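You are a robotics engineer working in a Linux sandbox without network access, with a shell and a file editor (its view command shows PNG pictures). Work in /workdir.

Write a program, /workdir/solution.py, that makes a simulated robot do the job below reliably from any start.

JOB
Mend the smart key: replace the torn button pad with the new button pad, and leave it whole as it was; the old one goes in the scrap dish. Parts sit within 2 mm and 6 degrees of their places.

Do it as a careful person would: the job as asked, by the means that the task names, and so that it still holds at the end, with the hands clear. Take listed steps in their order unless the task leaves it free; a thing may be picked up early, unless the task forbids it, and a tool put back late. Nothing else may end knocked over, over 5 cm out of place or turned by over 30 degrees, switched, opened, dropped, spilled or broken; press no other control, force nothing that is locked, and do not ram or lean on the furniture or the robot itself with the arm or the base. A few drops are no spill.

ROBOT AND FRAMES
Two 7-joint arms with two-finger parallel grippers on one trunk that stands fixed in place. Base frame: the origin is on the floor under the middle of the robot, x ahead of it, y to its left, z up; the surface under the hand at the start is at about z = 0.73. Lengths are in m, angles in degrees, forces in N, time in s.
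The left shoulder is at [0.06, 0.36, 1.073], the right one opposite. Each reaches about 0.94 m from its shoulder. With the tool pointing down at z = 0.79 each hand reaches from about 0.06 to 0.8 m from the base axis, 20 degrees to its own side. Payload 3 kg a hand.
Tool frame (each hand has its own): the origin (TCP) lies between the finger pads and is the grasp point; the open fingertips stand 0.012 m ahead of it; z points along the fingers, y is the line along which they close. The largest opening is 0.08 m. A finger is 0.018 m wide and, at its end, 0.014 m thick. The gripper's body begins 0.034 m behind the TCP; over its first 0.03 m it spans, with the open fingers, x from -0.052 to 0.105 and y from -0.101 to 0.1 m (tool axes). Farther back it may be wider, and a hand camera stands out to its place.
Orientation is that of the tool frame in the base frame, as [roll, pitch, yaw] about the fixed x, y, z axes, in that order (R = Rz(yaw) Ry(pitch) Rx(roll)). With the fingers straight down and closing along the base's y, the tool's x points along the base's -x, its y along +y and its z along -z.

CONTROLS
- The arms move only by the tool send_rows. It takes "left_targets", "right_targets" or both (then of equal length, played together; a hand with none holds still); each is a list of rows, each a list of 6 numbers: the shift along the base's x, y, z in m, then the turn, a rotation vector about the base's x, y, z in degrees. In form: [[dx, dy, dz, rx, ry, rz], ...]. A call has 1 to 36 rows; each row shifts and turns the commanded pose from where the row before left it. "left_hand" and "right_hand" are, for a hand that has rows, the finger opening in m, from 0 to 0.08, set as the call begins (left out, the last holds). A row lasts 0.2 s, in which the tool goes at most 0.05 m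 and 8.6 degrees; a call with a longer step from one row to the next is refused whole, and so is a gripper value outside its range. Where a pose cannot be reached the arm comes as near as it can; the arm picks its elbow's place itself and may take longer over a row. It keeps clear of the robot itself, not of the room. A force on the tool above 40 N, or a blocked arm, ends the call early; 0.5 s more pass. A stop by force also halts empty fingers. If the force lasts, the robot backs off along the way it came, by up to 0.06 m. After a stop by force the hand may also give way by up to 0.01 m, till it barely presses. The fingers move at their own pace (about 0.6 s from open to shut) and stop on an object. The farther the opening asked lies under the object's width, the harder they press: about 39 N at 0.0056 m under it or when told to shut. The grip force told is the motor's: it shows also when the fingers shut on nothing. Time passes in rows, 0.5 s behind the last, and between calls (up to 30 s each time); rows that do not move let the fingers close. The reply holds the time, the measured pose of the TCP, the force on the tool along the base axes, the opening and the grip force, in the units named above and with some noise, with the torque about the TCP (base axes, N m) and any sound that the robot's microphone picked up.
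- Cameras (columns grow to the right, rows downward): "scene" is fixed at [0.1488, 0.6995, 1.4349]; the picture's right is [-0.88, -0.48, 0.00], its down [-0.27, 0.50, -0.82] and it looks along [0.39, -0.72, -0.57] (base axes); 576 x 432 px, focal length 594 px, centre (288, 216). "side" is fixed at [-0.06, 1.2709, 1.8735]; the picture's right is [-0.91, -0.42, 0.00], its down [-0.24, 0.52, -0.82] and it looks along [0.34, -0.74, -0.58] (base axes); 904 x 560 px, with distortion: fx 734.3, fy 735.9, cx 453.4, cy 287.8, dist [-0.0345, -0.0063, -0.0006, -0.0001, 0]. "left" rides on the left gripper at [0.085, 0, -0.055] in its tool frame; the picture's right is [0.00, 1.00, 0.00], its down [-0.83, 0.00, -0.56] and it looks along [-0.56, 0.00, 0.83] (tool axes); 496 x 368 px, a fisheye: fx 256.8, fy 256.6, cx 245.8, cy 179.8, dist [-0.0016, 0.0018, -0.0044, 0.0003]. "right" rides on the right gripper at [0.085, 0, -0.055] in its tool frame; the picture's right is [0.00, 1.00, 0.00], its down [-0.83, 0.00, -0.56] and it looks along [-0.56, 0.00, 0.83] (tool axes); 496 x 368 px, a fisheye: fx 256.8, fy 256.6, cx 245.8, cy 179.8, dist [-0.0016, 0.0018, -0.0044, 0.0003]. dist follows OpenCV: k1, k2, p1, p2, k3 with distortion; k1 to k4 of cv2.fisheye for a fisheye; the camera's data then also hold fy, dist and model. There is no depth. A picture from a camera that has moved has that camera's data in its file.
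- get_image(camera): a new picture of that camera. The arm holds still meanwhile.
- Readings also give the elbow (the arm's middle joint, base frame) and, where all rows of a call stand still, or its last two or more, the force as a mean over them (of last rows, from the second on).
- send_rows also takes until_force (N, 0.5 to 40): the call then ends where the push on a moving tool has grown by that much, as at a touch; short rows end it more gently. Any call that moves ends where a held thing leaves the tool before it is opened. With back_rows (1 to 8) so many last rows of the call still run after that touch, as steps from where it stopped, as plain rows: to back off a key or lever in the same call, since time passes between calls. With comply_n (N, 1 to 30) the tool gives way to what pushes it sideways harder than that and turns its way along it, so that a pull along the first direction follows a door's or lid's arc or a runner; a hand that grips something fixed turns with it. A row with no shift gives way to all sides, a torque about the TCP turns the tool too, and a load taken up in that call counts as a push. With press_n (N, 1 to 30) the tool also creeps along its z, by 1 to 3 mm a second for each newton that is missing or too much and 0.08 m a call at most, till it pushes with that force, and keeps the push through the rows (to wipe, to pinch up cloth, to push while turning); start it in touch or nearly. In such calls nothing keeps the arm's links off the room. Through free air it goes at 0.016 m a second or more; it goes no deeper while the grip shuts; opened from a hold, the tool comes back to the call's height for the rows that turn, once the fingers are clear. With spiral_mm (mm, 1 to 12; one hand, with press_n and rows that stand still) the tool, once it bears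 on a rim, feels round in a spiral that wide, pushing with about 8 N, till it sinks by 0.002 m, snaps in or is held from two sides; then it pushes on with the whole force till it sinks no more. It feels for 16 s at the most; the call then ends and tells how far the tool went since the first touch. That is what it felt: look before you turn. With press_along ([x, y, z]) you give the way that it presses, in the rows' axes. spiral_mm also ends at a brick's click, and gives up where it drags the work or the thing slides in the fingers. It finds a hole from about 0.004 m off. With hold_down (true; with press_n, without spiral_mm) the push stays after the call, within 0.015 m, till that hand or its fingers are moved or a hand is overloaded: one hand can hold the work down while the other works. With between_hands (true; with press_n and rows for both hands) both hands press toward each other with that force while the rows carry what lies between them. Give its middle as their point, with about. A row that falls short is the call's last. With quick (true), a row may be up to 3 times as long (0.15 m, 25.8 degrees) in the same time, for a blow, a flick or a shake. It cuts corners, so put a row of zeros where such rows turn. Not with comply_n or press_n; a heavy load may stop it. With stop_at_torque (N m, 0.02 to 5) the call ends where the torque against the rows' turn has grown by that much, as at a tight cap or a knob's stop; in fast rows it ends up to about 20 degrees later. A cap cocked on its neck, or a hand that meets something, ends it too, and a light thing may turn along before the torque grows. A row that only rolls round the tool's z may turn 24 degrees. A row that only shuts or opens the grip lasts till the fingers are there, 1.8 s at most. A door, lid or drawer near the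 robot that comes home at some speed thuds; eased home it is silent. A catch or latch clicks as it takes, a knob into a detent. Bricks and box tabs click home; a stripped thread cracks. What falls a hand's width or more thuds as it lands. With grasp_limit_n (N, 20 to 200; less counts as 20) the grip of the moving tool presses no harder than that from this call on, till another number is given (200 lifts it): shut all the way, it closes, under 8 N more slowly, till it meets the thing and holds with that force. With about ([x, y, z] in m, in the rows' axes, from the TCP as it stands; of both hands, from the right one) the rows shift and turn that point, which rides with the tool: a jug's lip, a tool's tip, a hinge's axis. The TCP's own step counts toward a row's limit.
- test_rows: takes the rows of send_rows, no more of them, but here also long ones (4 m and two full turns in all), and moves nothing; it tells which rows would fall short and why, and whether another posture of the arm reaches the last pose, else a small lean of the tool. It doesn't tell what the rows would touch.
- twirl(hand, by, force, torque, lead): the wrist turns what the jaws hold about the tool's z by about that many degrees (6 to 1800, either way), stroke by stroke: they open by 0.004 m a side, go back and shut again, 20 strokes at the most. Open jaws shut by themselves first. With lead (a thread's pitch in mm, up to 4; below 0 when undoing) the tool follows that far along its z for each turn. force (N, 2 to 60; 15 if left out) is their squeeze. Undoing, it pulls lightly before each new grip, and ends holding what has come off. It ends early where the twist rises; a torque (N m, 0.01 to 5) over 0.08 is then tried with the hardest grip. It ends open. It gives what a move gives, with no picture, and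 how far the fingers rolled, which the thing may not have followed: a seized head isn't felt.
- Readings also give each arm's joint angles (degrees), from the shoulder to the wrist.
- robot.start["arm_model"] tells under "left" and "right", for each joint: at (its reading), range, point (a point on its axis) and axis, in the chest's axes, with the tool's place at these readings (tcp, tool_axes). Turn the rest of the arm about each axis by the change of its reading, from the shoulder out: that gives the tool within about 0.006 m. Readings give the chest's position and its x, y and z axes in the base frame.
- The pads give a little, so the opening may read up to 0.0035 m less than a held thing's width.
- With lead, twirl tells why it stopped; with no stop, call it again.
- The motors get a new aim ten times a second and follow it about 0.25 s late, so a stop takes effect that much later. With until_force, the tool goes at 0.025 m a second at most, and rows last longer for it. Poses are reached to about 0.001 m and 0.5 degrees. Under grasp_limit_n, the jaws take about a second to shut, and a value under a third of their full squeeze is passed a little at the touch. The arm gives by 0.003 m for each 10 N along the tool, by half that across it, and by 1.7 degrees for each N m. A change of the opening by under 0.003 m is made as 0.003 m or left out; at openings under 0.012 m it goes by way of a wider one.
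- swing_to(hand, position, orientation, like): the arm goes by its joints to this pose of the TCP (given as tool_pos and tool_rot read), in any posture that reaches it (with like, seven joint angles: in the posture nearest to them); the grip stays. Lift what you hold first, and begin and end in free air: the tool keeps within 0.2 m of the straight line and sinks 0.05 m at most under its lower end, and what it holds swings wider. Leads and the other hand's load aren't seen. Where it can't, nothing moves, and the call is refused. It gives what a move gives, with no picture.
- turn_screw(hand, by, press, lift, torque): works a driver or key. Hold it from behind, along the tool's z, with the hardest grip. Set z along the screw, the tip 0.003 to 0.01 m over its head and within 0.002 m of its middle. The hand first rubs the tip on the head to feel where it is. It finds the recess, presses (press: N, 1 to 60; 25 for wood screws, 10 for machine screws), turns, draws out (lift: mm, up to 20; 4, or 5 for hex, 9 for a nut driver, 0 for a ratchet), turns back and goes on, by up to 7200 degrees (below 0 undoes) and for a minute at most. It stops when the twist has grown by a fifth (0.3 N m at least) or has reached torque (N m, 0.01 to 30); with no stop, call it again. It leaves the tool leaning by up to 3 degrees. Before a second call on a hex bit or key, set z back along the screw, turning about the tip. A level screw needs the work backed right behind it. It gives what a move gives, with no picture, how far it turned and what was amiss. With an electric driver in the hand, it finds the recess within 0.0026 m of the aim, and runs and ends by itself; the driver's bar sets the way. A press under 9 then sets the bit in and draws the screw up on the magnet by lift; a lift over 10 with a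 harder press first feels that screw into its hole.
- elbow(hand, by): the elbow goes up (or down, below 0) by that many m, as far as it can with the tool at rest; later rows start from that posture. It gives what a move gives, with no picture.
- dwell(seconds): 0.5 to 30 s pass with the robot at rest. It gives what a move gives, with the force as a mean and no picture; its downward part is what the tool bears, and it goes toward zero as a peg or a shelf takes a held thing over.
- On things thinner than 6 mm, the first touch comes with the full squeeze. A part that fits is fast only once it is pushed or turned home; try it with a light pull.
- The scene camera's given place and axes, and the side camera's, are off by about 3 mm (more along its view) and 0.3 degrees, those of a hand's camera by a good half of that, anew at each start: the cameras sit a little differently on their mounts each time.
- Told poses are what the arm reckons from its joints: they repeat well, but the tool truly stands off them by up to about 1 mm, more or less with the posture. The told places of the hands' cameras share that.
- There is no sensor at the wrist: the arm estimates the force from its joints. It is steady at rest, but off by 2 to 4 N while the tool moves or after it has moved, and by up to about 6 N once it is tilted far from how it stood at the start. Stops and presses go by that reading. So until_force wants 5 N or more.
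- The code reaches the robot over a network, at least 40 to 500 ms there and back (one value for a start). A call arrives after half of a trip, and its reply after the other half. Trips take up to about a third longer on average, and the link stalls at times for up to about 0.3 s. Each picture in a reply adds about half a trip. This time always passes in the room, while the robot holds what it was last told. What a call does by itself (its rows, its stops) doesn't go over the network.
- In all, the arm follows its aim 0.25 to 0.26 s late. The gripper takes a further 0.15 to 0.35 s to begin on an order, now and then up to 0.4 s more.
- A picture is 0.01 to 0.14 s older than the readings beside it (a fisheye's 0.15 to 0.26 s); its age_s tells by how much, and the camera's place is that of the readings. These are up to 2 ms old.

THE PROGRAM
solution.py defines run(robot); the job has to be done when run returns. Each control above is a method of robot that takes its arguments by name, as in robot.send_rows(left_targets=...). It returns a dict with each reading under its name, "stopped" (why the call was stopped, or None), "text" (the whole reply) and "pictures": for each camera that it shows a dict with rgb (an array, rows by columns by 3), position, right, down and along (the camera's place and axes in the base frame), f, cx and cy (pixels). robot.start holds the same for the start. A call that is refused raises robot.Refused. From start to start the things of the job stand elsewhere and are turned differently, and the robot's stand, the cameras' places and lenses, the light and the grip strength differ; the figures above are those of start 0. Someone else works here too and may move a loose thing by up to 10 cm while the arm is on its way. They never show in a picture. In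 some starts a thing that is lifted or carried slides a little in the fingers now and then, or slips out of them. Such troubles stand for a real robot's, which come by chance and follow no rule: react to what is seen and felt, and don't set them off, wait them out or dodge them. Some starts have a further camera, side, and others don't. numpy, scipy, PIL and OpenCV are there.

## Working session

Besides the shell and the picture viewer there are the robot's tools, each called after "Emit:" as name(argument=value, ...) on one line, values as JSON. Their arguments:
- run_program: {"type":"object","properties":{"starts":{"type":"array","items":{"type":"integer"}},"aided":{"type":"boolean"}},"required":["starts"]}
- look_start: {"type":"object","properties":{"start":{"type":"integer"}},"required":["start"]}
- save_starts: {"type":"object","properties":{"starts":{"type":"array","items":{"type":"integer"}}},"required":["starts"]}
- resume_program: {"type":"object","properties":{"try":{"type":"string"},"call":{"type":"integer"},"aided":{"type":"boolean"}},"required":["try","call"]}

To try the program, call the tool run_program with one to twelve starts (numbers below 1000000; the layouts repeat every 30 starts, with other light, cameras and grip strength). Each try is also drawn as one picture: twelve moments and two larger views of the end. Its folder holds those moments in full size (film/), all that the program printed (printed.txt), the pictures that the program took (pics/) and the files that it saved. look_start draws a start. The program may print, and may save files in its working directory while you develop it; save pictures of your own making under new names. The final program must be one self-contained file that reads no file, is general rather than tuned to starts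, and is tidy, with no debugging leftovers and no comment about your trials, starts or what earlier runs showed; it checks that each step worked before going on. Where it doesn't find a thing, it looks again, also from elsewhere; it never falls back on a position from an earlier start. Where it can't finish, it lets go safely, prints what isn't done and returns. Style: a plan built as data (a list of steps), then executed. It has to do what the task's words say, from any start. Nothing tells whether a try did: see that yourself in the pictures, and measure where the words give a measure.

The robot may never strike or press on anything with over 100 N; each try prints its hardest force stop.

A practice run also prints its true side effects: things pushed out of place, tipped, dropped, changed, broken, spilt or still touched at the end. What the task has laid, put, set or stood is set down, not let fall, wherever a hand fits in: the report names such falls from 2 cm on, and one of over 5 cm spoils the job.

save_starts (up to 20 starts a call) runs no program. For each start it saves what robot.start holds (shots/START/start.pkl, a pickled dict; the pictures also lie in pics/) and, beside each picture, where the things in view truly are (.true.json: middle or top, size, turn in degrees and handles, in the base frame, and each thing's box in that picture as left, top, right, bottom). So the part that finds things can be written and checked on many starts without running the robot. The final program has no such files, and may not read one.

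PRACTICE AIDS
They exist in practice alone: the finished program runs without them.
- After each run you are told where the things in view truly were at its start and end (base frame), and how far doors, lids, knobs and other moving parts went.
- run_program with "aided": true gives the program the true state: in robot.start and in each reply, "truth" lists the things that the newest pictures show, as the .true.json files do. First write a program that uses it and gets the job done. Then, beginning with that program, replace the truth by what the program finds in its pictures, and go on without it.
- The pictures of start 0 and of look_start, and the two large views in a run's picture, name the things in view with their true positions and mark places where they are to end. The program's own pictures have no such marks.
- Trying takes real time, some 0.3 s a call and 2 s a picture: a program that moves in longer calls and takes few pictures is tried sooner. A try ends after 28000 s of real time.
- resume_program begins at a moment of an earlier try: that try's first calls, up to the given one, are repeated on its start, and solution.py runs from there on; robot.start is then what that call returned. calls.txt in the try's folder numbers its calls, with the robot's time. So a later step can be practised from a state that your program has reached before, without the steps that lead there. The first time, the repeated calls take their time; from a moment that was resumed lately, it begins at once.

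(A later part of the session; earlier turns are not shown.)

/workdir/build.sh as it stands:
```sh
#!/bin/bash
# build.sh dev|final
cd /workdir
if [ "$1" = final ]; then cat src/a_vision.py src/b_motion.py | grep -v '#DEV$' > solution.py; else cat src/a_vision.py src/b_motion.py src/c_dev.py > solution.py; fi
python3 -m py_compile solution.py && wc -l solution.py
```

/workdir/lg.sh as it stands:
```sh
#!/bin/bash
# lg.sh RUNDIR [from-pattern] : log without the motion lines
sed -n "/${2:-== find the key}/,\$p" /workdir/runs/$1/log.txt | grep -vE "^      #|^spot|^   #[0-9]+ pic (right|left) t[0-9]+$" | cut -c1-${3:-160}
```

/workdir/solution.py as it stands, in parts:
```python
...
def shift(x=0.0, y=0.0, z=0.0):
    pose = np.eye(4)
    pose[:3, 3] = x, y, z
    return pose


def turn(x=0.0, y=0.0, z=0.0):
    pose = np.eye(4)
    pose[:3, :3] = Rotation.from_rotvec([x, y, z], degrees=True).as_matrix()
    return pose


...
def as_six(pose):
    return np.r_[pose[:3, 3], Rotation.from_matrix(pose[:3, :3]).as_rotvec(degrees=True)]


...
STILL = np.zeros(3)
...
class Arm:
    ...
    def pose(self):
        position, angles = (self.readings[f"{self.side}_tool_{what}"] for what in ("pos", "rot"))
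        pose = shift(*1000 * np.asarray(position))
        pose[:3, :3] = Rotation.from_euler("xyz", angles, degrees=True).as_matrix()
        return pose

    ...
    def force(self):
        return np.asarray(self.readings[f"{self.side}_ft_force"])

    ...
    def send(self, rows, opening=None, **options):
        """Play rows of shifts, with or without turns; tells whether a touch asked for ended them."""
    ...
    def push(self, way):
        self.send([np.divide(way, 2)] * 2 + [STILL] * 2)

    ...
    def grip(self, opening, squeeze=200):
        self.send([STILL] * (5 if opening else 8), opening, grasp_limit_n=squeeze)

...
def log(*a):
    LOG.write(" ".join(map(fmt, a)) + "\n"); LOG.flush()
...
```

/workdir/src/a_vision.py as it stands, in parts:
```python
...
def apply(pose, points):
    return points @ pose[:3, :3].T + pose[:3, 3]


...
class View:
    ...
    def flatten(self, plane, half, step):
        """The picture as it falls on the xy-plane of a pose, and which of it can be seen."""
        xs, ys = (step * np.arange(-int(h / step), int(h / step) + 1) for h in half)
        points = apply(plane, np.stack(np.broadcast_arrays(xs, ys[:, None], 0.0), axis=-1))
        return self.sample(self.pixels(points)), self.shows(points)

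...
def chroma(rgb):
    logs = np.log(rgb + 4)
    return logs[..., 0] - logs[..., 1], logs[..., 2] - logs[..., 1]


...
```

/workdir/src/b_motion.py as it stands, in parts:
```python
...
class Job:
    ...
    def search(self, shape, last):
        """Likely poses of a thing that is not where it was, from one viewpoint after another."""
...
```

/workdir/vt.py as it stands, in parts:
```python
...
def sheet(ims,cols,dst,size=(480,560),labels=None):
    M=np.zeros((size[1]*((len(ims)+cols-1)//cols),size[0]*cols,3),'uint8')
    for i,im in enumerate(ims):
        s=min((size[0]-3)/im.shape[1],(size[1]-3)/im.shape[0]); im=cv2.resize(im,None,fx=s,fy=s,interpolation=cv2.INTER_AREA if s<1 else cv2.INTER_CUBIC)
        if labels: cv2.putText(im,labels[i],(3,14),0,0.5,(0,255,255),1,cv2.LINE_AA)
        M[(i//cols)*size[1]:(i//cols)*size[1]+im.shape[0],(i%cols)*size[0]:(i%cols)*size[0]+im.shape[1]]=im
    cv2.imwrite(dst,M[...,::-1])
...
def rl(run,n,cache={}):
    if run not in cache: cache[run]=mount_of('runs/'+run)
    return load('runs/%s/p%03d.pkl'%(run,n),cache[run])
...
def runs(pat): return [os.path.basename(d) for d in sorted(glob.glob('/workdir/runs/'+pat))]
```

View /workdir/v/a.png

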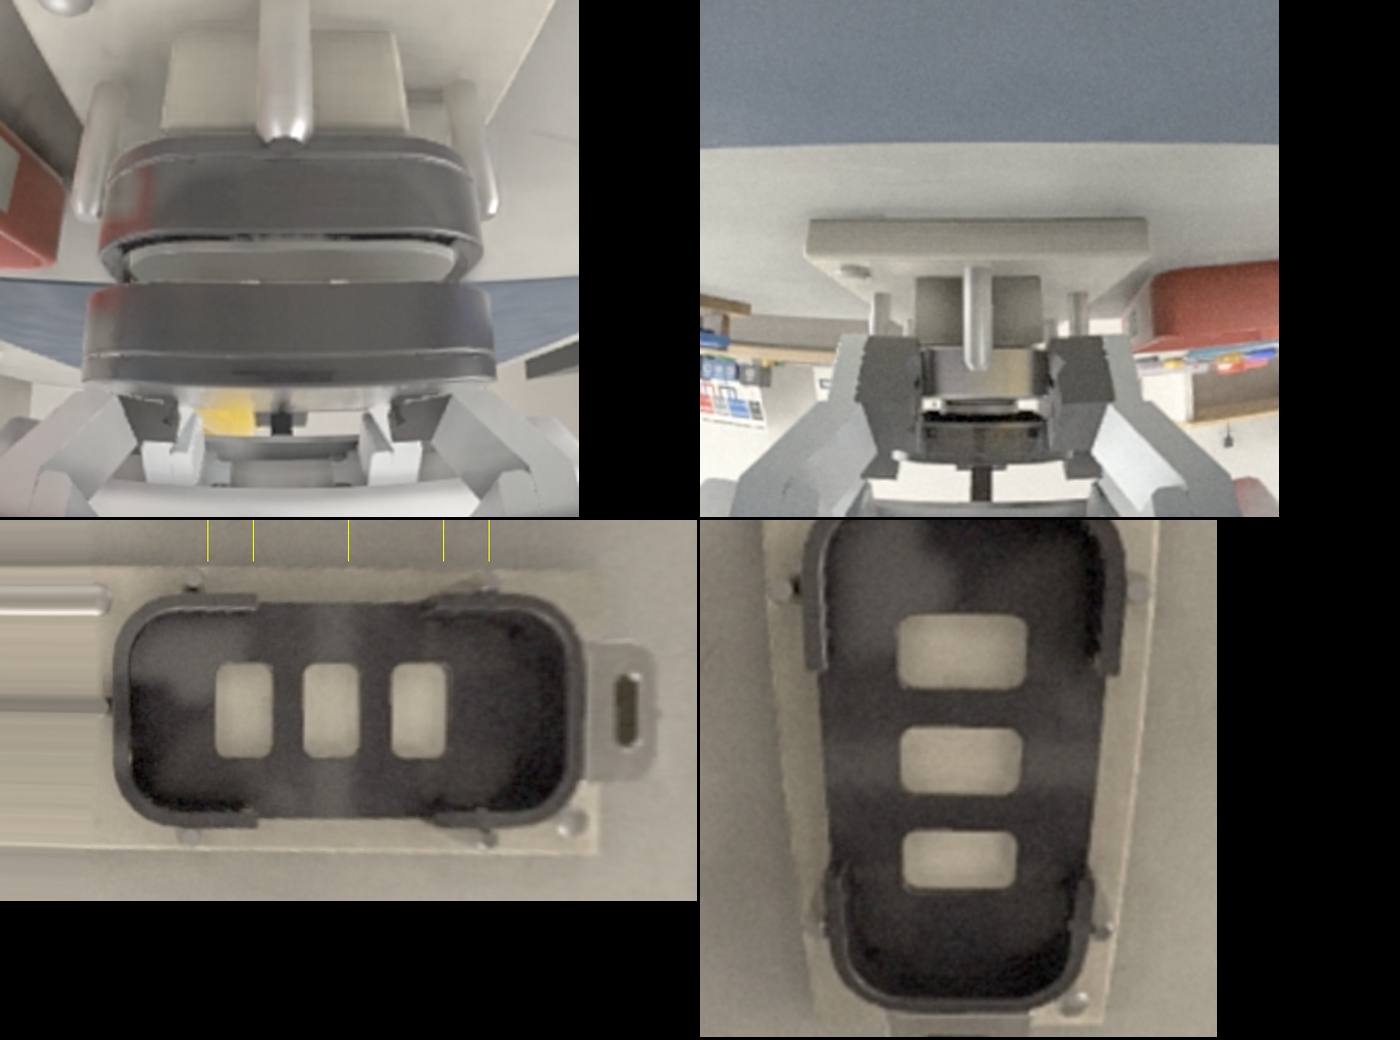

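```bash
cd /workdir && grep -B1 -E "^X (near|grip)" runs/034_start40/log.txt | cut -c1-120; sed -n '40,50p' runs/034_start40/calls.txt; cat > src/x_side.py <<'EOF'

def side_exp(self, WAY=(-1.5, 0, 0)):
    work, aide = self.work, self.aide
    key = shift(465.1, -60.0, 770.1) @ turn(z=89.7)
    w0, f0, p0 = work.force.copy(), aide.force.copy(), work.pose[:3, 3]
    log("X start", work.gap, p0, w0, f0)
    for k in range(12):
        work.push(key[:3, :3] @ WAY)
        log("X step", k + 1, work.pose[:3, 3] - p0, work.force - w0, aide.force - f0, self.latched)
        if not self.latched or norm(work.force - w0) > 28 or work.pose[2, 3] - p0[2] > 3: break
PLAN = [("exp", side_exp)]
TRIES = 1
EOF
./build.sh dev; cat src/x_side.py >> solution.py
```

```text
      #26 r n5 [464.8, -60.4, 774.5] F [0.70 0.00 0.20] g 45.0/0  
X near 45.00 [464.8, -60.4, 774.5]
      #27 r n5 [466.0, -59.9, 774.8] F [3.70 -0.50 2.20] g 41.7/21  
X grip 41.70 [466.0, -59.9, 774.8] [3.0, -0.5, 1.9]
40 70.0 s send_rows
41 71.7 s send_rows
42 73.3 s send_rows
43 74.9 s send_rows
44 76.5 s send_rows
45 78.8 s send_rows
46 80.9 s send_rows
47 82.5 s send_rows
48 84.2 s send_rows
49 85.8 s send_rows
50 87.4 s send_rows
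1178 solution.py
```

Emit:
resume_program(try="034_start40", call=46, aided=true)

```text
start 40: the program ran to its end; ended at 100 s after 12 calls; force stops 0; side effects: sk shell is still touched; sk cover is still touched; picture: runs/039_start40/film.png
truly, at the start (base frame, m): new button pad middle [0.33, -0.104, 0.747], turned -55.0 degrees; smart key cover middle [0.465, -0.06, 0.763], turned -90.0 degrees; scrap top [0.554, -0.085, 0.734], turned -81.0 degrees; polishing cloth middle [0.507, 0.303, 0.755], its own corners [[0.464, 0.278, 0.748], [0.518, 0.205, 0.733], [0.56, 0.301, 0.733], [0.444, 0.416, 0.733]], 22% lying open; open plastic bag middle [0.8, -0.245, 0.789]; smart key leaflet middle [0.804, 0.06, 0.863], turned -88.0 degrees; scrap dish middle [0.554, -0.085, 0.74], turned -81.0 degrees; smart key shell middle [0.465, -0.053, 0.757], turned -90.0 degrees; small plastic bag middle [0.808, -0.352, 0.744]; small plastic bag middle [0.813, -0.435, 0.744]; pad rest middle [0.33, -0.104, 0.738], turned -55.0 degrees; yellow screwdriver middle [0.795, -0.558, 0.75], turned 92.0 degrees
truly, at the end (base frame, m): new button pad middle [0.33, -0.104, 0.747], turned -55.0 degrees; smart key cover middle [0.465, -0.061, 0.763], turned -91.0 degrees; scrap top [0.554, -0.085, 0.734], turned -81.0 degrees; smart key shell middle [0.465, -0.054, 0.757], turned -91.0 degrees; scrap dish middle [0.554, -0.085, 0.74], turned -81.0 degrees; pad rest middle [0.33, -0.104, 0.738], turned -55.0 degrees; polishing cloth middle [0.507, 0.303, 0.755], its own corners [[0.464, 0.278, 0.748], [0.518, 0.205, 0.733], [0.56, 0.301, 0.733], [0.444, 0.416, 0.733]], 22% lying open; smart key leaflet middle [0.804, 0.06, 0.863], turned -88.0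 degrees; open plastic bag middle [0.8, -0.245, 0.789]; small plastic bag middle [0.808, -0.352, 0.744]
The key is mended.
```

```bash
cd /workdir && grep -E "^X|pop|!!" runs/039_start40/log.txt | cut -c1-170
```

```text
X start 41.70 [466.0, -60.1, 774.9] [3.7, -0.5, 2.2] [-6.1, 21.6, 11.4]
X step 1 [0.0, 0.0, 0.0] [-1.5, 3.0, 0.0] [0.5, 0.4, 0.0] True
X step 2 [0.0, -0.1, 0.0] [-1.1, 6.3, 1.4] [-0.4, -0.1, 0.1] True
X step 3 [-0.1, -0.1, 0.0] [0.9, 10.7, -0.9] [0.4, -0.3, -0.2] True
X step 4 [-0.1, -0.1, 0.0] [1.9, 14.2, -1.0] [-0.1, -0.2, 0.4] True
X step 5 [-0.1, -0.2, 0.0] [2.8, 18.1, -1.6] [0.0, -0.4, 0.2] True
X step 6 [-0.2, -0.3, 0.0] [3.9, 21.5, -1.9] [-0.2, -0.6, 0.4] True
X step 7 [-0.2, -0.4, 0.0] [2.8, 23.3, -2.0] [0.0, -0.6, 0.4] True
X step 8 [0.0, -0.5, 0.1] [3.7, 26.3, -2.0] [0.0, -0.8, 0.4] True
X step 9 [-0.4, -5.3, 0.0] [2.4, 17.6, -2.2] [0.0, -0.5, 0.4] True
X step 10 [-0.4, -5.3, 0.0] [3.8, 20.9, -2.2] [-0.1, -0.6, 0.6] True
X step 11 [-0.4, -5.4, 0.0] [2.8, 23.0, -2.3] [-0.2, -0.5, 0.3] True
X step 12 [-0.5, -5.5, 0.0] [3.6, 26.4, -2.3] [0.1, -0.8, 0.4] True
```

```bash
cd /workdir && cat > src/x_side.py <<'EOF'

def side_exp(self):
    work, aide = self.work, self.aide
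    key = shift(465.1, -60.0, 770.1) @ turn(z=89.7)
    w0, f0, p0, P0 = work.force.copy(), aide.force.copy(), work.pose[:3, 3], work.pose
    log("X start", work.gap, p0, w0, f0)
    work.grip(0)
    log("X regrip", self.latched)
    for k, (up, roll) in enumerate([(2, 0), (1.5, 0)] + [(0, 0.7)] * 5 + [(0, -0.7)] * 10):
        work.send([np.r_[0, 0, up, key[:3, 0] * roll] / 2] * 2 + [STILL] * 2)
        log("X step", k + 1, work.pose[:3, 3] - p0, as_six(work.pose @ inv(P0))[3:], work.force - w0, work.readings["right_torque"], aide.force - f0, work.gap, self.latched)
        if not self.latched or norm(work.force - w0) > 28 or work.pose[2, 3] - p0[2] > 3: break
PLAN = [("exp", side_exp)]
TRIES = 1
EOF
./build.sh dev; cat src/x_side.py >> solution.py
```

```text
1178 solution.py
```

Emit:
resume_program(try="034_start40", call=46, aided=true)

```text
start 40: the program ran to its end; ended at 111 s after 18 calls; force stops 0; side effects: sk shell is still touched; sk cover is still touched; picture: runs/040_start40/film.png
truly, at the start (base frame, m): new button pad middle [0.33, -0.104, 0.747], turned -55.0 degrees; smart key cover middle [0.465, -0.06, 0.763], turned -90.0 degrees; scrap top [0.554, -0.085, 0.734], turned -81.0 degrees; polishing cloth middle [0.507, 0.303, 0.755], its own corners [[0.464, 0.278, 0.748], [0.518, 0.205, 0.733], [0.56, 0.301, 0.733], [0.444, 0.416, 0.733]], 22% lying open; open plastic bag middle [0.8, -0.245, 0.789]; smart key leaflet middle [0.804, 0.06, 0.863], turned -88.0 degrees; scrap dish middle [0.554, -0.085, 0.74], turned -81.0 degrees; smart key shell middle [0.465, -0.053, 0.757], turned -90.0 degrees; small plastic bag middle [0.808, -0.352, 0.744]; small plastic bag middle [0.813, -0.435, 0.744]; pad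 rest middle [0.33, -0.104, 0.738], turned -55.0 degrees; yellow screwdriver middle [0.795, -0.558, 0.75], turned 92.0 degrees
truly, at the end (base frame, m): new button pad middle [0.33, -0.104, 0.747], turned -55.0 degrees; smart key cover middle [0.465, -0.061, 0.764], turned -91.0 degrees; scrap top [0.554, -0.085, 0.734], turned -81.0 degrees; smart key shell middle [0.465, -0.054, 0.758], turned -91.0 degrees; scrap dish middle [0.554, -0.085, 0.74], turned -81.0 degrees; pad rest middle [0.33, -0.104, 0.738], turned -55.0 degrees; polishing cloth middle [0.507, 0.303, 0.755], its own corners [[0.464, 0.278, 0.748], [0.518, 0.205, 0.733], [0.56, 0.301, 0.733], [0.444, 0.416, 0.733]], 22% lying open; smart key leaflet middle [0.804, 0.06, 0.863], turned -88.0 degrees; open plastic bag middle [0.8, -0.245, 0.789]
The key is mended.
```

```bash
cd /workdir && grep -E "^X|pop|!!" runs/040_start40/log.txt | cut -c1-170
```

```text
X start 41.70 [466.0, -60.1, 774.9] [3.7, -0.5, 2.2] [-6.1, 21.6, 11.4]
X regrip True
X step 1 [-0.1, 0.0, 0.0] [0.0, -0.0, -0.0] [1.2, 1.7, -5.2] [-0.02 0.04 -0.14] [-0.3, 0.1, 0.3] 41.70 True
X step 2 [-0.1, 0.0, 0.1] [-0.1, 0.09, -0.06] [2.7, 2.3, -10.6] [-0.03 -0.04 -0.09] [-0.6, 0.3, 0.2] 41.70 True
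X step 3 [0.0, 0.1, 0.3] [-0.19, 0.55, -0.25] [2.2, 2.2, -11.0] [-0.04 -0.20 -0.12] [-0.2, -0.1, 0.5] 41.70 True
X step 4 [0.0, 0.1, 0.4] [-0.29, 0.91, -0.18] [1.8, 2.8, -11.4] [-0.05 -0.31 -0.27] [-0.2, -0.1, 0.7] 41.70 True
X step 5 [0.3, 0.2, 0.5] [-0.38, 1.28, -0.31] [1.6, 0.4, -9.5] [-0.05 -0.34 -0.22] [-0.1, -0.3, 0.8] 41.70 True
X step 6 [0.5, 0.2, 0.9] [-0.46, 2.28, -0.35] [1.2, 0.4, -8.8] [-0.02 -0.40 -0.21] [0.4, -0.5, 0.8] 41.70 True
X step 7 [0.5, 0.1, 1.3] [-0.24, 2.64, -0.38] [0.8, 0.7, -9.0] [-0.09 -0.42 -0.20] [0.6, -0.8, 0.8] 41.70 True
X step 8 [0.4, 0.1, 1.4] [-0.35, 2.46, -0.26] [1.2, 0.5, -8.7] [-0.03 -0.22 -0.18] [0.3, -1.1, 1.0] 41.70 True
X step 9 [0.2, 0.1, 1.5] [-0.26, 2.0, -0.37] [1.6, 0.8, -9.3] [-0.12 -0.15 -0.19] [-0.4, -0.7, 1.2] 41.70 True
X step 10 [0.2, 0.1, 1.5] [-0.27, 1.73, -0.3] [0.8, 2.3, -8.9] [-0.10 -0.09 -0.18] [-0.2, -0.8, 1.1] 41.70 True
X step 11 [0.1, 0.1, 1.6] [-0.18, 1.18, -0.25] [-1.2, -0.9, -5.8] [-0.11 0.10 -0.15] [0.0, -0.8, 1.1] 41.70 True
X step 12 [-0.3, 0.2, 1.5] [-0.29, 0.46, -0.29] [-0.9, -1.5, -5.4] [-0.06 0.22 0.06] [-0.1, -0.6, 1.0] 41.70 True
X step 13 [-0.4, 0.2, 1.5] [-0.2, -0.18, -0.28] [-0.6, -1.4, -5.2] [-0.03 0.29 -0.13] [-0.3, -0.5, 0.9] 41.70 True
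X step 14 [-0.6, 0.2, 1.6] [-0.1, -0.63, -0.3] [-0.8, -1.6, -4.8] [-0.06 0.31 0.06] [-0.2, -0.6, 1.0] 41.70 True
X step 15 [-0.7, 0.2, 1.6] [-0.1, -1.09, -0.21] [-1.1, -1.7, -5.4] [-0.02 0.36 -0.13] [-0.4, -0.5, 0.9] 41.70 True
X step 16 [-1.0, 0.2, 1.7] [-0.4, -1.81, -0.34] [-1.1, -2.4, -5.5] [-0.01 0.34 0.01] [-0.4, -0.3, 1.1] 41.70 True
X step 17 [-1.1, 0.2, 1.9] [-0.2, -2.63, -0.23] [-1.2, -2.0, -5.4] [-0.03 0.43 -0.06] [-0.4, -0.4, 1.1] 41.70 True
```

```bash
cd /workdir && ./lg.sh 038_start50 "== lay the cover" 150 | head -70; sed -n '/== seat the board/,/^!!/p' runs/038_start50/log.txt | tail -32 | cut -c1-130
```

```text
== lay the cover on the mat
set down cover [360.9, 194.0, 750.8, 90.3, 0.4, 14.9] [360.1, 194.2, 757.5, 90.1, 0.1, 14.8]
   #64 pic right t100 cover[362, 189, 740, -89, 0]
close cover [360.9, 188.8, 747.2, 90.7, -0.3, -0.4]@0.78
stance [360.9, 188.8, 747.2, 90.7, -0.3, -0.4]@0.78
leaning [360.9, 188.8, 747.2, 90.7, -0.6, -0.5]@0.77
== see how the cell's carrier sits
   #68 pic right t116 circuit board[514, 39, 761, -89, 0] cell carrier[514, 39, 763, -90, 0] large coin cell[514, 25, 765, -90, 0]
close carrier [513.6, 39.7, 762.6, 90.4, -0.2, 0.4]@0.99
gauge carrier 0.41
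== lay the board and the carrier with its cell on the mat
close carrier [513.6, 39.8, 762.7, 90.4, -0.1, 0.2]@0.99
under 0.50 0.11 0
close carrier [513.3, 39.7, 762.7, 90.4, -0.0, 0.1]@0.99
bite stack [0.19, 0.14, 6.92] 1.50
set down carrier [412.5, 192.9, 754.5, 90.5, 0.1, -0.2] [412.1, 192.5, 735.5, 90.1, 0.0, 0.0]
   #96 pic right t156 circuit board[412, 192, 735, -90, 0] cell carrier[412, 192, 736, -91, 0] large coin cell[412, 178, 739, -91, 0]
close carrier [411.4, 192.3, 736.1, 89.4, -0.2, 0.1]@0.99
close carrier [411.2, 192.3, 736.2, 89.4, -0.1, 0.3]@0.99
under 0.58 0.12 0
== see how the torn pad sits
   #105 pic right t164 torn pad[514, 40, 755, -89, 0]
close torn pad [513.8, 40.0, 759.1, 90.4, 0.1, 0.4]@0.99
gauge torn pad 0.68
== put the torn pad in the scrap dish
close torn pad [513.7, 40.0, 759.1, 90.4, 0.1, 0.4]@0.99
in dish [-23.4, 86.4, 9.2, 4.9, 0.3, 0.2]
close torn pad [513.7, 40.0, 759.0, 90.5, 0.1, 0.5]@0.99
bite torn pad [-0.06, 0.42, 3.04] 2.00
   #132 pic right t209 torn pad[603, 56, 767, 175, 1]
dish [602.0, 56.1, 750.8, 85.3, -0.1, 0.2]@0.75
hold torn pad firm [-0.46, -0.01, -0.06, -0.01, -0.07, -0.2] 0.94 loose [0.1, -0.03, -0.53, -0.05, -0.48, -0.26] 0.95
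set down torn pad [602.7, 56.6, 740.8, -4.7, -0.1, -0.1] [601.6, 56.6, 740.6, -4.5, 0.0, 0.0]
   #143 pic right t222 torn pad[604, 56, 737, 175, 0]
close torn pad [602.9, 56.6, 740.6, -4.6, -0.3, 0.4]@0.99
in dish [0.1, -1.2, -9.5, -90.1, -0.1, 0.5]
== see that the shell is empty
shell empty shell [513.8, 40.2, 761.7, 90.1, -0.0, 0.0]@0.92
== seat the new pad
close new pad [370.3, 50.4, 749.8, 122.4, -0.1, 0.5]@0.98
bite new pad [-0.4, -0.13, 3.68] 2.00
   #167 pic right t262 new pad[514, 39, 765, -90, 1]
hold new pad firm [-0.46, -0.03, 0.13, -0.01, -0.2, -0.12] 0.96 loose [-0.67, 0.01, 0.58, 0.0, -1.15, -0.0] 0.89
insert new pad [-0.24, -0.56, -0.75, -0.21, 0.28, 0.03]
   #175 pic right t272 new pad[516, 39, 755, -90, 0]
shell shell [515.0, 40.1, 761.8, 90.1, -0.0, 0.0]@0.97
seated new pad [515.4, 39.8, 758.8, 89.9, 0.1, 0.5]@0.97 [-0.3, -0.4, -0.25, 0.13, 0.53, -0.19]
== seat the board and the carrier
close carrier [411.4, 192.1, 736.3, 89.5, -0.1, 0.4]@0.99
under 0.58 0.12 0
close carrier [411.3, 192.3, 736.1, 89.4, -0.1, 0.2]@0.99
bite stack [0.54, -1.01, -11.44] 1.50
bite stack [-1.55, -0.15, -10.31] 1.50
bite stack [0.55, -0.64, -11.37] 1.50
!! the fingers do not get down beside the stack
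close carrier [411.4, 192.2, 736.1, 89.4, -0.2, 0.3]@0.99
under 0.57 0.12 0
close carrier [411.4, 192.1, 736.1, 89.5, -0.1, 0.3]@0.99
bite stack [-0.47, 0.15, -11.47] 1.50
bite stack [-0.77, -0.64, -11.01] 1.50
bite stack [0.03, -0.67, -11.33] 1.50
!! the fingers do not get down beside the stack
close carrier [411.3, 192.1, 736.3, 89.5, -0.1, 0.4]@0.99
under 0.59 0.12 0
close carrier [411.2, 192.2, 736.1, 89.4, -0.2, 0.4]@0.99
bite stack [-1.09, 0.51, -11.41] 1.50
bite stack [-1.3, -0.36, -11.28] 1.50
bite stack [0.7, -0.74, -11.13] 1.50
!! the fingers do not get down beside the stack
close carrier [411.4, 192.3, 736.1, 89.5, -0.3, 0.3]@0.99
== seat the board and the carrier
      #176 r n7 [411.5, 242.4, 796.9] F [1.30 -1.00 0.40] g 60.1/0  
      #177 r n2 [411.8, 242.3, 787.3] F [-0.20 0.10 -0.80] g 60.1/0  
      #178 r n1 [411.8, 242.4, 787.4] F [-0.10 0.10 -0.70] g 60.1/0  
   #179 pic right t276
close carrier [411.4, 192.1, 736.3, 89.5, -0.1, 0.4]@0.99
under 0.58 0.12 0
      #180 r n8 [411.8, 242.1, 1019.1] F [2.00 -0.70 -2.10] g 60.1/0  
      #181 r n14 [400.6, -40.1, 1020.0] F [0.80 2.60 -0.30] g 80.1/0  
   #182 pic right t282
spot [472.1, 190.6, 731.5, 90.1, 0.0, 0.0]
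      #183 r n14 [411.8, 242.4, 1020.4] F [0.30 -0.40 -1.40] g 60.1/0  
      #184 r n8 [412.3, 241.5, 787.2] F [0.80 -0.60 0.20] g 60.1/0  
      #185 r n1 [412.3, 241.6, 787.6] F [0.80 -0.50 0.20] g 60.1/0  
   #186 pic right t288
close carrier [411.3, 192.3, 736.1, 89.4, -0.1, 0.2]@0.99
      #187 r n2 [412.4, 241.6, 795.1] F [0.80 -1.20 -1.10] g 60.1/0  
      #188 r n3 [410.3, 191.9, 795.3] F [1.60 0.90 -0.10] g 40.0/0  
      #189 r n9 [412.3, 191.7, 760.0] F [1.10 0.40 0.70] g 39.8/0 TOUCH 
bite stack [0.54, -1.01, -11.44] 1.50
      #190 r n2 [411.0, 192.3, 794.9] F [0.70 0.80 -1.20] g 40.0/0  
      #191 r n2 [412.1, 215.0, 795.2] F [0.80 0.20 0.60] g 40.0/0  
      #192 r n9 [411.7, 216.9, 758.8] F [0.30 0.30 2.10] g 40.0/0 TOUCH 
bite stack [-1.55, -0.15, -10.31] 1.50
      #193 r n3 [411.4, 214.9, 794.9] F [0.40 0.00 -0.80] g 40.0/0  
      #194 r n3 [410.9, 169.8, 794.8] F [1.60 1.80 0.10] g 40.0/0  
      #195 r n9 [411.7, 168.6, 760.0] F [0.70 0.10 1.20] g 39.8/0 TOUCH 
bite stack [0.55, -0.64, -11.37] 1.50
!! the fingers do not get down beside the stack
```

```bash
cd /workdir && sed -n '/== lay the board/,/^close carrier .411/p' runs/038_start50/log.txt | cut -c1-120; python3 - <<'EOF'
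exec(open('vt.py').read())
run='038_start50'
ns=[];n=None
for l in open('runs/%s/log.txt'%run):
    m=re.match(r'   #(\d+) pic right',l)
    if m: n=int(m.group(1))
    if l.startswith('spot'): ns.append(n)
v=rl(run,ns[1]); step,half=2,150; mat=shift(514.4,40,731.5)@turn(z=90.1)
flat,shown=v.flatten(mat,(300,300),2)
red, blue = (shade - np.median(shade[half - 40:half + 40, half - 40:half + 40]) for shade in chroma(cv2.GaussianBlur(flat, (0, 0), 1.5)))
bare = cv2.medianBlur(np.uint8(shown & (blue > 0) & (blue - red > 0.12) & (blue - red < 0.6)), 5)
sheet([(255*(flat/255)**0.7).astype('uint8'),np.dstack([bare*255]*3)],2,'v/a.png',(650,650))
EOF
```

```text
== lay the board and the carrier with its cell on the mat
      #69 r n2 [513.3, 89.7, 797.6] F [1.10 -0.10 -0.60] g 59.8/0  
      #70 r n1 [513.3, 89.7, 797.6] F [1.00 -0.20 -0.70] g 59.8/0  
   #71 pic right t118
close carrier [513.6, 39.8, 762.7, 90.4, -0.1, 0.2]@0.99
under 0.50 0.11 0
      #72 r n8 [512.8, 89.1, 1020.2] F [0.80 0.30 -1.10] g 59.8/0  
      #73 r n14 [399.9, -38.8, 1020.4] F [0.80 0.80 -0.50] g 79.8/0  
   #74 pic right t124
spot [412.1, 192.5, 731.5, 90.1, 0.0, 0.0]
      #75 r n14 [512.8, 89.5, 1019.8] F [-0.20 -0.40 -0.40] g 59.8/0  
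      #76 r n8 [513.7, 89.6, 798.5] F [0.70 0.60 -0.20] g 59.8/0  
      #77 r n1 [513.7, 89.4, 798.6] F [0.90 0.40 -0.20] g 59.8/0  
   #78 pic right t130
close carrier [513.3, 39.7, 762.7, 90.4, -0.0, 0.1]@0.99
      #79 r n3 [513.1, 39.3, 798.1] F [0.80 0.60 0.00] g 39.8/0  
      #80 r n2 [513.7, 39.4, 795.1] F [1.00 -0.50 0.30] g 39.8/0  
      #81 r n4 [513.4, 40.6, 778.9] F [0.50 1.60 0.10] g 39.8/0  
      #82 r n2 [513.3, 39.7, 777.7] F [0.50 0.10 0.20] g 39.8/0  
      #83 r n9 [513.2, 39.5, 768.3] F [0.00 0.40 0.80] g 39.8/0  
bite stack [0.19, 0.14, 6.92] 1.50
      #84 r n8 [513.2, 39.5, 768.3] F [-1.30 0.50 0.30] g 34.6/21  
      #85 r n4 [513.1, 39.5, 781.8] F [0.50 1.60 -0.70] g 34.6/21  
      #86 r n9 [513.1, 155.3, 782.0] F [1.50 0.00 0.10] g 34.6/21  
      #87 r n9 [412.6, 191.8, 782.5] F [2.00 1.20 -1.30] g 34.6/21  
      #88 r n2 [412.0, 192.8, 782.3] F [1.30 1.20 -1.50] g 34.6/21  
      #89 r n3 [411.9, 192.6, 762.8] F [0.50 0.30 0.00] g 34.6/21  
      #90 r n6 [412.5, 192.7, 760.1] F [0.20 0.20 5.50] g 34.6/21 TOUCH 
set down carrier [412.5, 192.9, 754.5, 90.5, 0.1, -0.2] [412.1, 192.5, 735.5, 90.1, 0.0, 0.0]
      #91 r n5 [411.5, 192.1, 760.7] F [1.30 -0.20 1.90] g 39.5/0  
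      #92 r n4 [411.3, 191.7, 794.2] F [1.70 1.30 -0.80] g 39.5/0  
      #93 r n3 [412.1, 243.5, 793.3] F [1.00 -0.10 -0.80] g 59.5/0  
      #94 r n2 [412.8, 242.2, 788.0] F [1.00 1.00 -0.70] g 59.5/0  
      #95 r n1 [412.8, 242.3, 788.1] F [1.00 1.10 -0.80] g 59.5/0  
   #96 pic right t156 circuit board[412, 192, 735, -90, 0] cell carrier[412, 192, 736, -91, 0] large coin cell[412, 178,
close carrier [411.4, 192.3, 736.1, 89.4, -0.2, 0.1]@0.99
```

View /workdir/v/a.png

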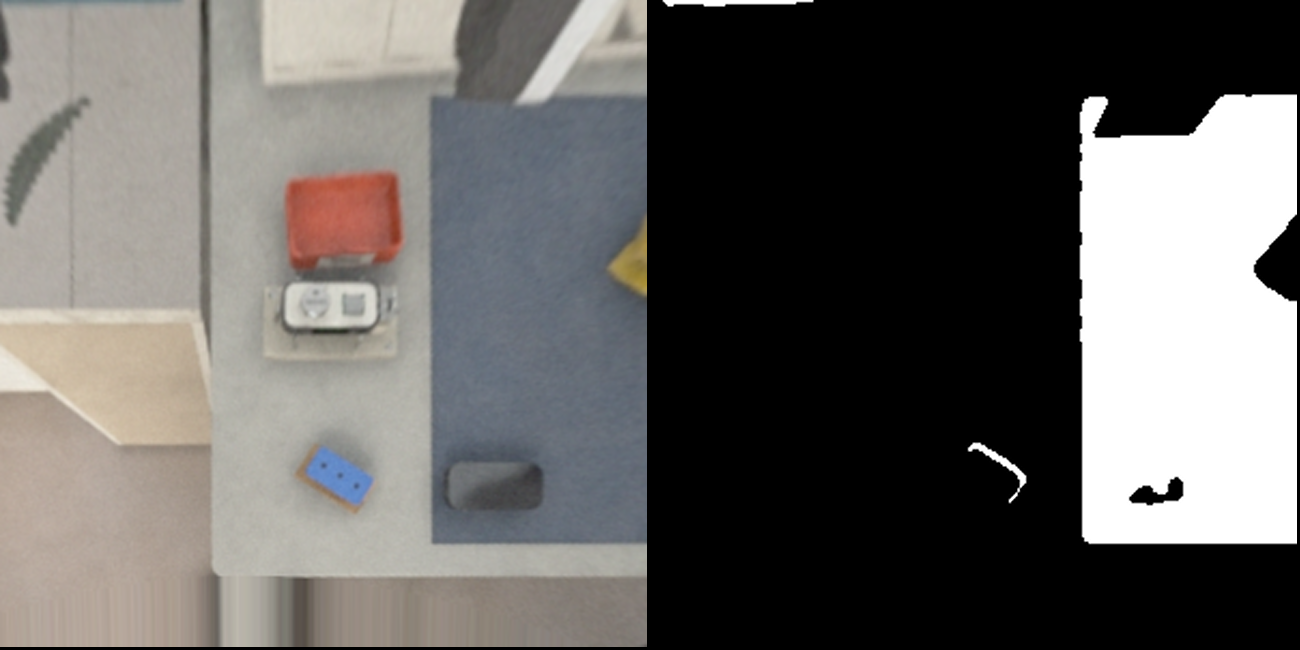

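```bash
cd /workdir && cat > t16.py <<'EOF'
exec(open('vt.py').read())
res=[];ims=[]
for run in runs('02[789]_*')+runs('03[018]_*'):
    n=None;key=None;cover=None;k=0
    for l in open('runs/%s/log.txt'%run):
        m=re.match(r'   #(\d+) pic right',l)
        if m: n=int(m.group(1))
        if l.startswith('close key') and key is None: key=json.loads(re.search(r'(\[[^\]]*\])',l).group(1))
        if l.startswith('close cover'): cover=json.loads(re.search(r'(\[[^\]]*\])',l).group(1))
        if l.startswith('spot') and cover and key and abs(cover[2]-748)<3:
            k+=1
            if k>1: break
            spot=json.loads(re.search(r'(\[[^\]]*\])',l).group(1))
            v=rl(run,n); half=150; mat=shift(key[0],key[1],731.5)@turn(z=90)
            flat,shown=v.flatten(mat,(300,300),2); flat=cv2.GaussianBlur(flat,(0,0),1.5)
            red, blue = (s - np.median(s[half-40:half+40, half-40:half+40]) for s in chroma(flat))
            bare = cv2.medianBlur(np.uint8(shown & (blue > 0) & (blue - red > 0.12) & (blue - red < 0.6)), 5)
            rough=cv2.morphologyEx(np.log(flat+30),cv2.MORPH_GRADIENT,np.ones((3,3))).max(axis=2)
            inner=cv2.erode(bare,np.ones((9,9)))>0
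            c=(apply(inv(mat),np.array(cover[:3]))[:2]/2+half).astype(int)
            inner[c[1]-22:c[1]+22,c[0]-32:c[0]+32]=False
            side=rough[c[1]-18:c[1]-4,c[0]-14:c[0]+14].max(axis=0)
            print(run,'mat p50/p99/p99.9',np.percentile(rough[inner],(50,99,99.9)).round(3)*100,'cover side min/med/max',(100*np.array([side.min(),np.median(side),side.max()])).round(), 'bare on cover %.2f'%bare[c[1]-8:c[1]+8,c[0]-18:c[0]+18].mean(), 'sep %.0f'%abs(spot[0]-cover[0]))
EOF
python3 t16.py
```

```text
027_start11 mat p50/p99/p99.9 [1.7 4.5 5.8] cover side min/med/max [ 9. 10. 15.] bare on cover 0.10 sep 65
027_start12 mat p50/p99/p99.9 [ 1.6  5.1 11.5] cover side min/med/max [11. 16. 21.] bare on cover 0.62 sep 60
027_start13 mat p50/p99/p99.9 [1.2 3.3 4.4] cover side min/med/max [10. 10. 18.] bare on cover 0.04 sep 70
027_start14 mat p50/p99/p99.9 [1.  3.4 4.9] cover side min/med/max [20. 23. 27.] bare on cover 0.04 sep 61
027_start15 mat p50/p99/p99.9 [1.1 3.8 7.8] cover side min/med/max [5. 6. 7.] bare on cover 0.01 sep 64
027_start16 mat p50/p99/p99.9 [1.1 3.4 5.5] cover side min/med/max [ 5.  5. 16.] bare on cover 0.11 sep 64
027_start17 mat p50/p99/p99.9 [1.4 4.8 7.5] cover side min/med/max [11. 17. 22.] bare on cover 0.54 sep 58
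027_start18 mat p50/p99/p99.9 [1.1 3.6 5.4] cover side min/med/max [4. 5. 6.] bare on cover 0.04 sep 64
027_start19 mat p50/p99/p99.9 [1.1 3.6 4.6] cover side min/med/max [11. 11. 20.] bare on cover 0.07 sep 66
027_start20 mat p50/p99/p99.9 [0.9 3.4 5.8] cover side min/med/max [15. 17. 24.] bare on cover 0.10 sep 60
028_start21 mat p50/p99/p99.9 [1.7 4.6 6.3] cover side min/med/max [ 7.  8. 13.] bare on cover 0.14 sep 62
028_start22 mat p50/p99/p99.9 [1.9 4.8 6.4] cover side min/med/max [14. 20. 27.] bare on cover 0.04 sep 63
028_start23 mat p50/p99/p99.9 [1.1 3.4 4.8] cover side min/med/max [ 8. 11. 16.] bare on cover 0.04 sep 62
028_start24 mat p50/p99/p99.9 [1.2 3.7 7. ] cover side min/med/max [ 8. 11. 17.] bare on cover 0.01 sep 68
028_start25 mat p50/p99/p99.9 [1.2 3.9 5.7] cover side min/med/max [15. 18. 22.] bare on cover 0.08 sep 66
028_start26 mat p50/p99/p99.9 [1.5 3.8 5. ] cover side min/med/max [5. 6. 8.] bare on cover 0.04 sep 64
028_start27 mat p50/p99/p99.9 [2.  6.3 7.7] cover side min/med/max [ 8. 10. 25.] bare on cover 0.13 sep 60
028_start28 mat p50/p99/p99.9 [1.5 4.1 5.5] cover side min/med/max [ 5.  6. 12.] bare on cover 0.07 sep 66
028_start29 mat p50/p99/p99.9 [1.  3.6 5. ] cover side min/med/max [15. 17. 22.] bare on cover 0.08 sep 62
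029_start0 mat p50/p99/p99.9 [1.5 4.2 5.7] cover side min/med/max [16. 19. 25.] bare on cover 0.91 sep 54
029_start24 mat p50/p99/p99.9 [1.1 3.6 6. ] cover side min/med/max [ 8. 11. 17.] bare on cover 0.01 sep 67
029_start26 mat p50/p99/p99.9 [1.5 3.7 5.8] cover side min/med/max [ 5.  6. 10.] bare on cover 0.07 sep 66
029_start27 mat p50/p99/p99.9 [2.  5.8 7.1] cover side min/med/max [ 8. 11. 17.] bare on cover 0.08 sep 61
029_start4 mat p50/p99/p99.9 [1.1 3.9 5.3] cover side min/med/max [ 8. 12. 16.] bare on cover 0.62 sep 57
030_start1 mat p50/p99/p99.9 [1.  3.2 4.9] cover side min/med/max [18. 23. 29.] bare on cover 0.54 sep 57
030_start2 mat p50/p99/p99.9 [1.3 3.8 4.9] cover side min/med/max [11. 12. 20.] bare on cover 0.16 sep 64
030_start3 mat p50/p99/p99.9 [1.7 4.4 6.3] cover side min/med/max [ 6.  8. 14.] bare on cover 0.10 sep 60
030_start5 mat p50/p99/p99.9 [ 1.6  6.7 12.4] cover side min/med/max [ 8.  9. 20.] bare on cover 0.14 sep 60
030_start6 mat p50/p99/p99.9 [1.2 4.  5.9] cover side min/med/max [ 7.  7. 13.] bare on cover 0.60 sep 60
031_start37 mat p50/p99/p99.9 [1.2 4.1 5.5] cover side min/med/max [5. 7. 9.] bare on cover 0.08 sep 68
031_start38 mat p50/p99/p99.9 [1.4 3.7 5.1] cover side min/med/max [11. 19. 23.] bare on cover 0.09 sep 62
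031_start39 mat p50/p99/p99.9 [1.1 3.4 5. ] cover side min/med/max [17. 20. 24.] bare on cover 0.90 sep 9
031_start41 mat p50/p99/p99.9 [1.3 3.8 5. ] cover side min/med/max [ 4.  7. 16.] bare on cover 0.16 sep 94
031_start42 mat p50/p99/p99.9 [1.3 4.  5.4] cover side min/med/max [ 6. 10. 18.] bare on cover 0.04 sep 63
031_start43 mat p50/p99/p99.9 [1.  3.2 4.2] cover side min/med/max [ 9. 10. 14.] bare on cover 0.03 sep 66
031_start44 mat p50/p99/p99.9 [1.  3.2 4.3] cover side min/med/max [17. 20. 27.] bare on cover 0.03 sep 62
031_start45 mat p50/p99/p99.9 [1.3 3.9 5.7] cover side min/med/max [17. 19. 20.] bare on cover 0.51 sep 64
031_start46 mat p50/p99/p99.9 [1.4 4.  6.8] cover side min/med/max [6. 7. 9.] bare on cover 1.00 sep 4
031_start47 mat p50/p99/p99.9 [1.9 5.4 7.7] cover side min/med/max [ 9. 12. 15.] bare on cover 0.89 sep 54
031_start48 mat p50/p99/p99.9 [1.3 4.1 6.3] cover side min/med/max [ 7. 10. 22.] bare on cover 0.04 sep 67
038_start40 mat p50/p99/p99.9 [1.  3.2 4.5] cover side min/med/max [16. 20. 25.] bare on cover 0.04 sep 62
038_start49 mat p50/p99/p99.9 [1.5 5.2 7.6] cover side min/med/max [ 7.  9. 23.] bare on cover 0.01 sep 63
038_start50 mat p50/p99/p99.9 [1.5 4.  5.2] cover side min/med/max [13. 16. 18.] bare on cover 0.84 sep 51
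038_start51 mat p50/p99/p99.9 [1.2 3.9 5.1] cover side min/med/max [11. 13. 14.] bare on cover 0.97 sep 40
038_start52 mat p50/p99/p99.9 [1.5 4.1 5.6] cover side min/med/max [ 8. 14. 20.] bare on cover 0.40 sep 62
038_start53 mat p50/p99/p99.9 [1.4 4.  5.7] cover side min/med/max [10. 13. 14.] bare on cover 0.00 sep 64
038_start54 mat p50/p99/p99.9 [1.3 3.8 5. ] cover side min/med/max [14. 15. 20.] bare on cover 0.04 sep 63
038_start55 mat p50/p99/p99.9 [1.8 5.4 7. ] cover side min/med/max [ 9. 13. 15.] bare on cover 0.09 sep 62
038_start56 mat p50/p99/p99.9 [1.2 3.6 5. ] cover side min/med/max [5. 6. 7.] bare on cover 0.01 sep 63
038_start57 mat p50/p99/p99.9 [1.  3.6 5.2] cover side min/med/max [ 7.  7. 18.] bare on cover 0.11 sep 58
```

```bash
cd /workdir && python3 - <<'EOF'
s=open('t16.py').read()
i=s.index("            print(run,")
s=s[:i]+'''            hue=cv2.medianBlur(np.float32(blue-red),5); m=np.median(hue[bare>0]); cv=hue[c[1]-8:c[1]+8,c[0]-18:c[0]+18]/m
            print(run[4:],'mat %.2f'%m,(np.percentile(hue[inner],(0.1,1,99.9))/m).round(2),'cover',np.percentile(cv,(5,50,95)).round(2),end=' | ' if len(res)%2==0 else '\\n'); res.append(1)
'''
exec(s)
EOF
```

```text
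start11 mat 0.30 [0.82 0.86 1.19] cover [0.2  0.26 0.6 ] | start12 mat 0.32 [0.83 0.86 1.19] cover [0.33 0.41 0.54]
start13 mat 0.30 [0.83 0.86 1.16] cover [0.08 0.11 0.36] | start14 mat 0.30 [0.86 0.88 1.13] cover [0.31 0.32 0.37]
start15 mat 0.29 [0.54 0.87 1.14] cover [0.13 0.14 0.22] | start16 mat 0.29 [0.87 0.88 1.14] cover [0.22 0.24 0.8 ]
start17 mat 0.31 [0.86 0.88 1.16] cover [0.33 0.39 0.5 ] | start18 mat 0.29 [0.84 0.88 1.15] cover [0.17 0.18 0.32]
start19 mat 0.30 [0.82 0.86 1.19] cover [0.14 0.18 0.45] | start20 mat 0.31 [0.88 0.89 1.13] cover [0.28 0.34 0.53]
start21 mat 0.31 [0.77 0.8  1.24] cover [0.22 0.32 0.46] | start22 mat 0.32 [0.79 0.85 1.2 ] cover [-0.08  0.06  0.3 ]
start23 mat 0.30 [0.85 0.87 1.14] cover [0.21 0.24 0.37] | start24 mat 0.31 [0.8  0.84 1.18] cover [0.02 0.07 0.25]
start25 mat 0.30 [0.85 0.88 1.16] cover [0.11 0.27 0.63] | start26 mat 0.29 [0.83 0.87 1.18] cover [0.17 0.2  0.33]
start27 mat 0.31 [0.81 0.86 1.18] cover [0.18 0.26 0.72] | start28 mat 0.28 [0.78 0.87 1.18] cover [0.05 0.08 0.53]
start29 mat 0.30 [0.86 0.89 1.15] cover [0.26 0.32 0.52] | start0 mat 0.31 [0.85 0.88 1.16] cover [0.38 0.44 0.58]
start24 mat 0.30 [0.78 0.84 1.16] cover [0.05 0.13 0.22] | start26 mat 0.30 [0.82 0.86 1.16] cover [0.18 0.21 0.46]
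start27 mat 0.31 [0.82 0.86 1.19] cover [0.19 0.26 0.44] | start4 mat 0.31 [0.83 0.87 1.16] cover [0.28 0.43 0.65]
start1 mat 0.30 [0.85 0.89 1.13] cover [0.31 0.4  0.54] | start2 mat 0.31 [0.85 0.87 1.18] cover [0.31 0.33 0.64]
start3 mat 0.30 [0.79 0.85 1.16] cover [0.14 0.23 0.65] | start5 mat 0.29 [0.76 0.83 1.2 ] cover [0.26 0.29 0.67]
start6 mat 0.30 [0.83 0.87 1.17] cover [0.37 0.41 0.47] | start37 mat 0.28 [0.81 0.87 1.16] cover [0.11 0.16 0.59]
start38 mat 0.30 [0.83 0.87 1.14] cover [0.2  0.25 0.52] | start39 mat 0.31 [0.84 0.88 1.14] cover [0.37 0.4  0.41]
start41 mat 0.29 [0.85 0.88 1.17] cover [0.2  0.26 0.64] | start42 mat 0.31 [0.81 0.86 1.17] cover [0.1  0.14 0.28]
start43 mat 0.30 [0.83 0.87 1.15] cover [0.19 0.22 0.36] | start44 mat 0.31 [0.82 0.87 1.15] cover [0.19 0.22 0.29]
start45 mat 0.29 [0.81 0.85 1.21] cover [0.36 0.41 0.53] | start46 mat 0.30 [0.87 0.9  1.17] cover [0.41 0.47 0.68]
start47 mat 0.33 [0.81 0.86 1.19] cover [0.32 0.42 0.62] | start48 mat 0.29 [0.79 0.85 1.18] cover [0.15 0.18 0.37]
start40 mat 0.30 [0.81 0.87 1.15] cover [0.19 0.21 0.31] | start49 mat 0.28 [0.72 0.79 1.4 ] cover [0.27 0.32 0.39]
start50 mat 0.31 [0.86 0.89 1.17] cover [0.36 0.47 0.57] | start51 mat 0.32 [0.78 0.81 1.18] cover [0.4  0.47 0.49]
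start52 mat 0.30 [0.79 0.86 1.17] cover [0.18 0.35 0.56] | start53 mat 0.29 [0.85 0.88 1.13] cover [0.21 0.23 0.25]
start54 mat 0.31 [0.83 0.87 1.17] cover [0.26 0.29 0.36] | start55 mat 0.29 [0.78 0.82 1.26] cover [0.21 0.27 0.58]
start56 mat 0.30 [0.79 0.86 1.15] cover [0.2  0.22 0.26] | start57 mat 0.31 [0.83 0.87 1.14] cover [0.17 0.22 0.6 ]
```

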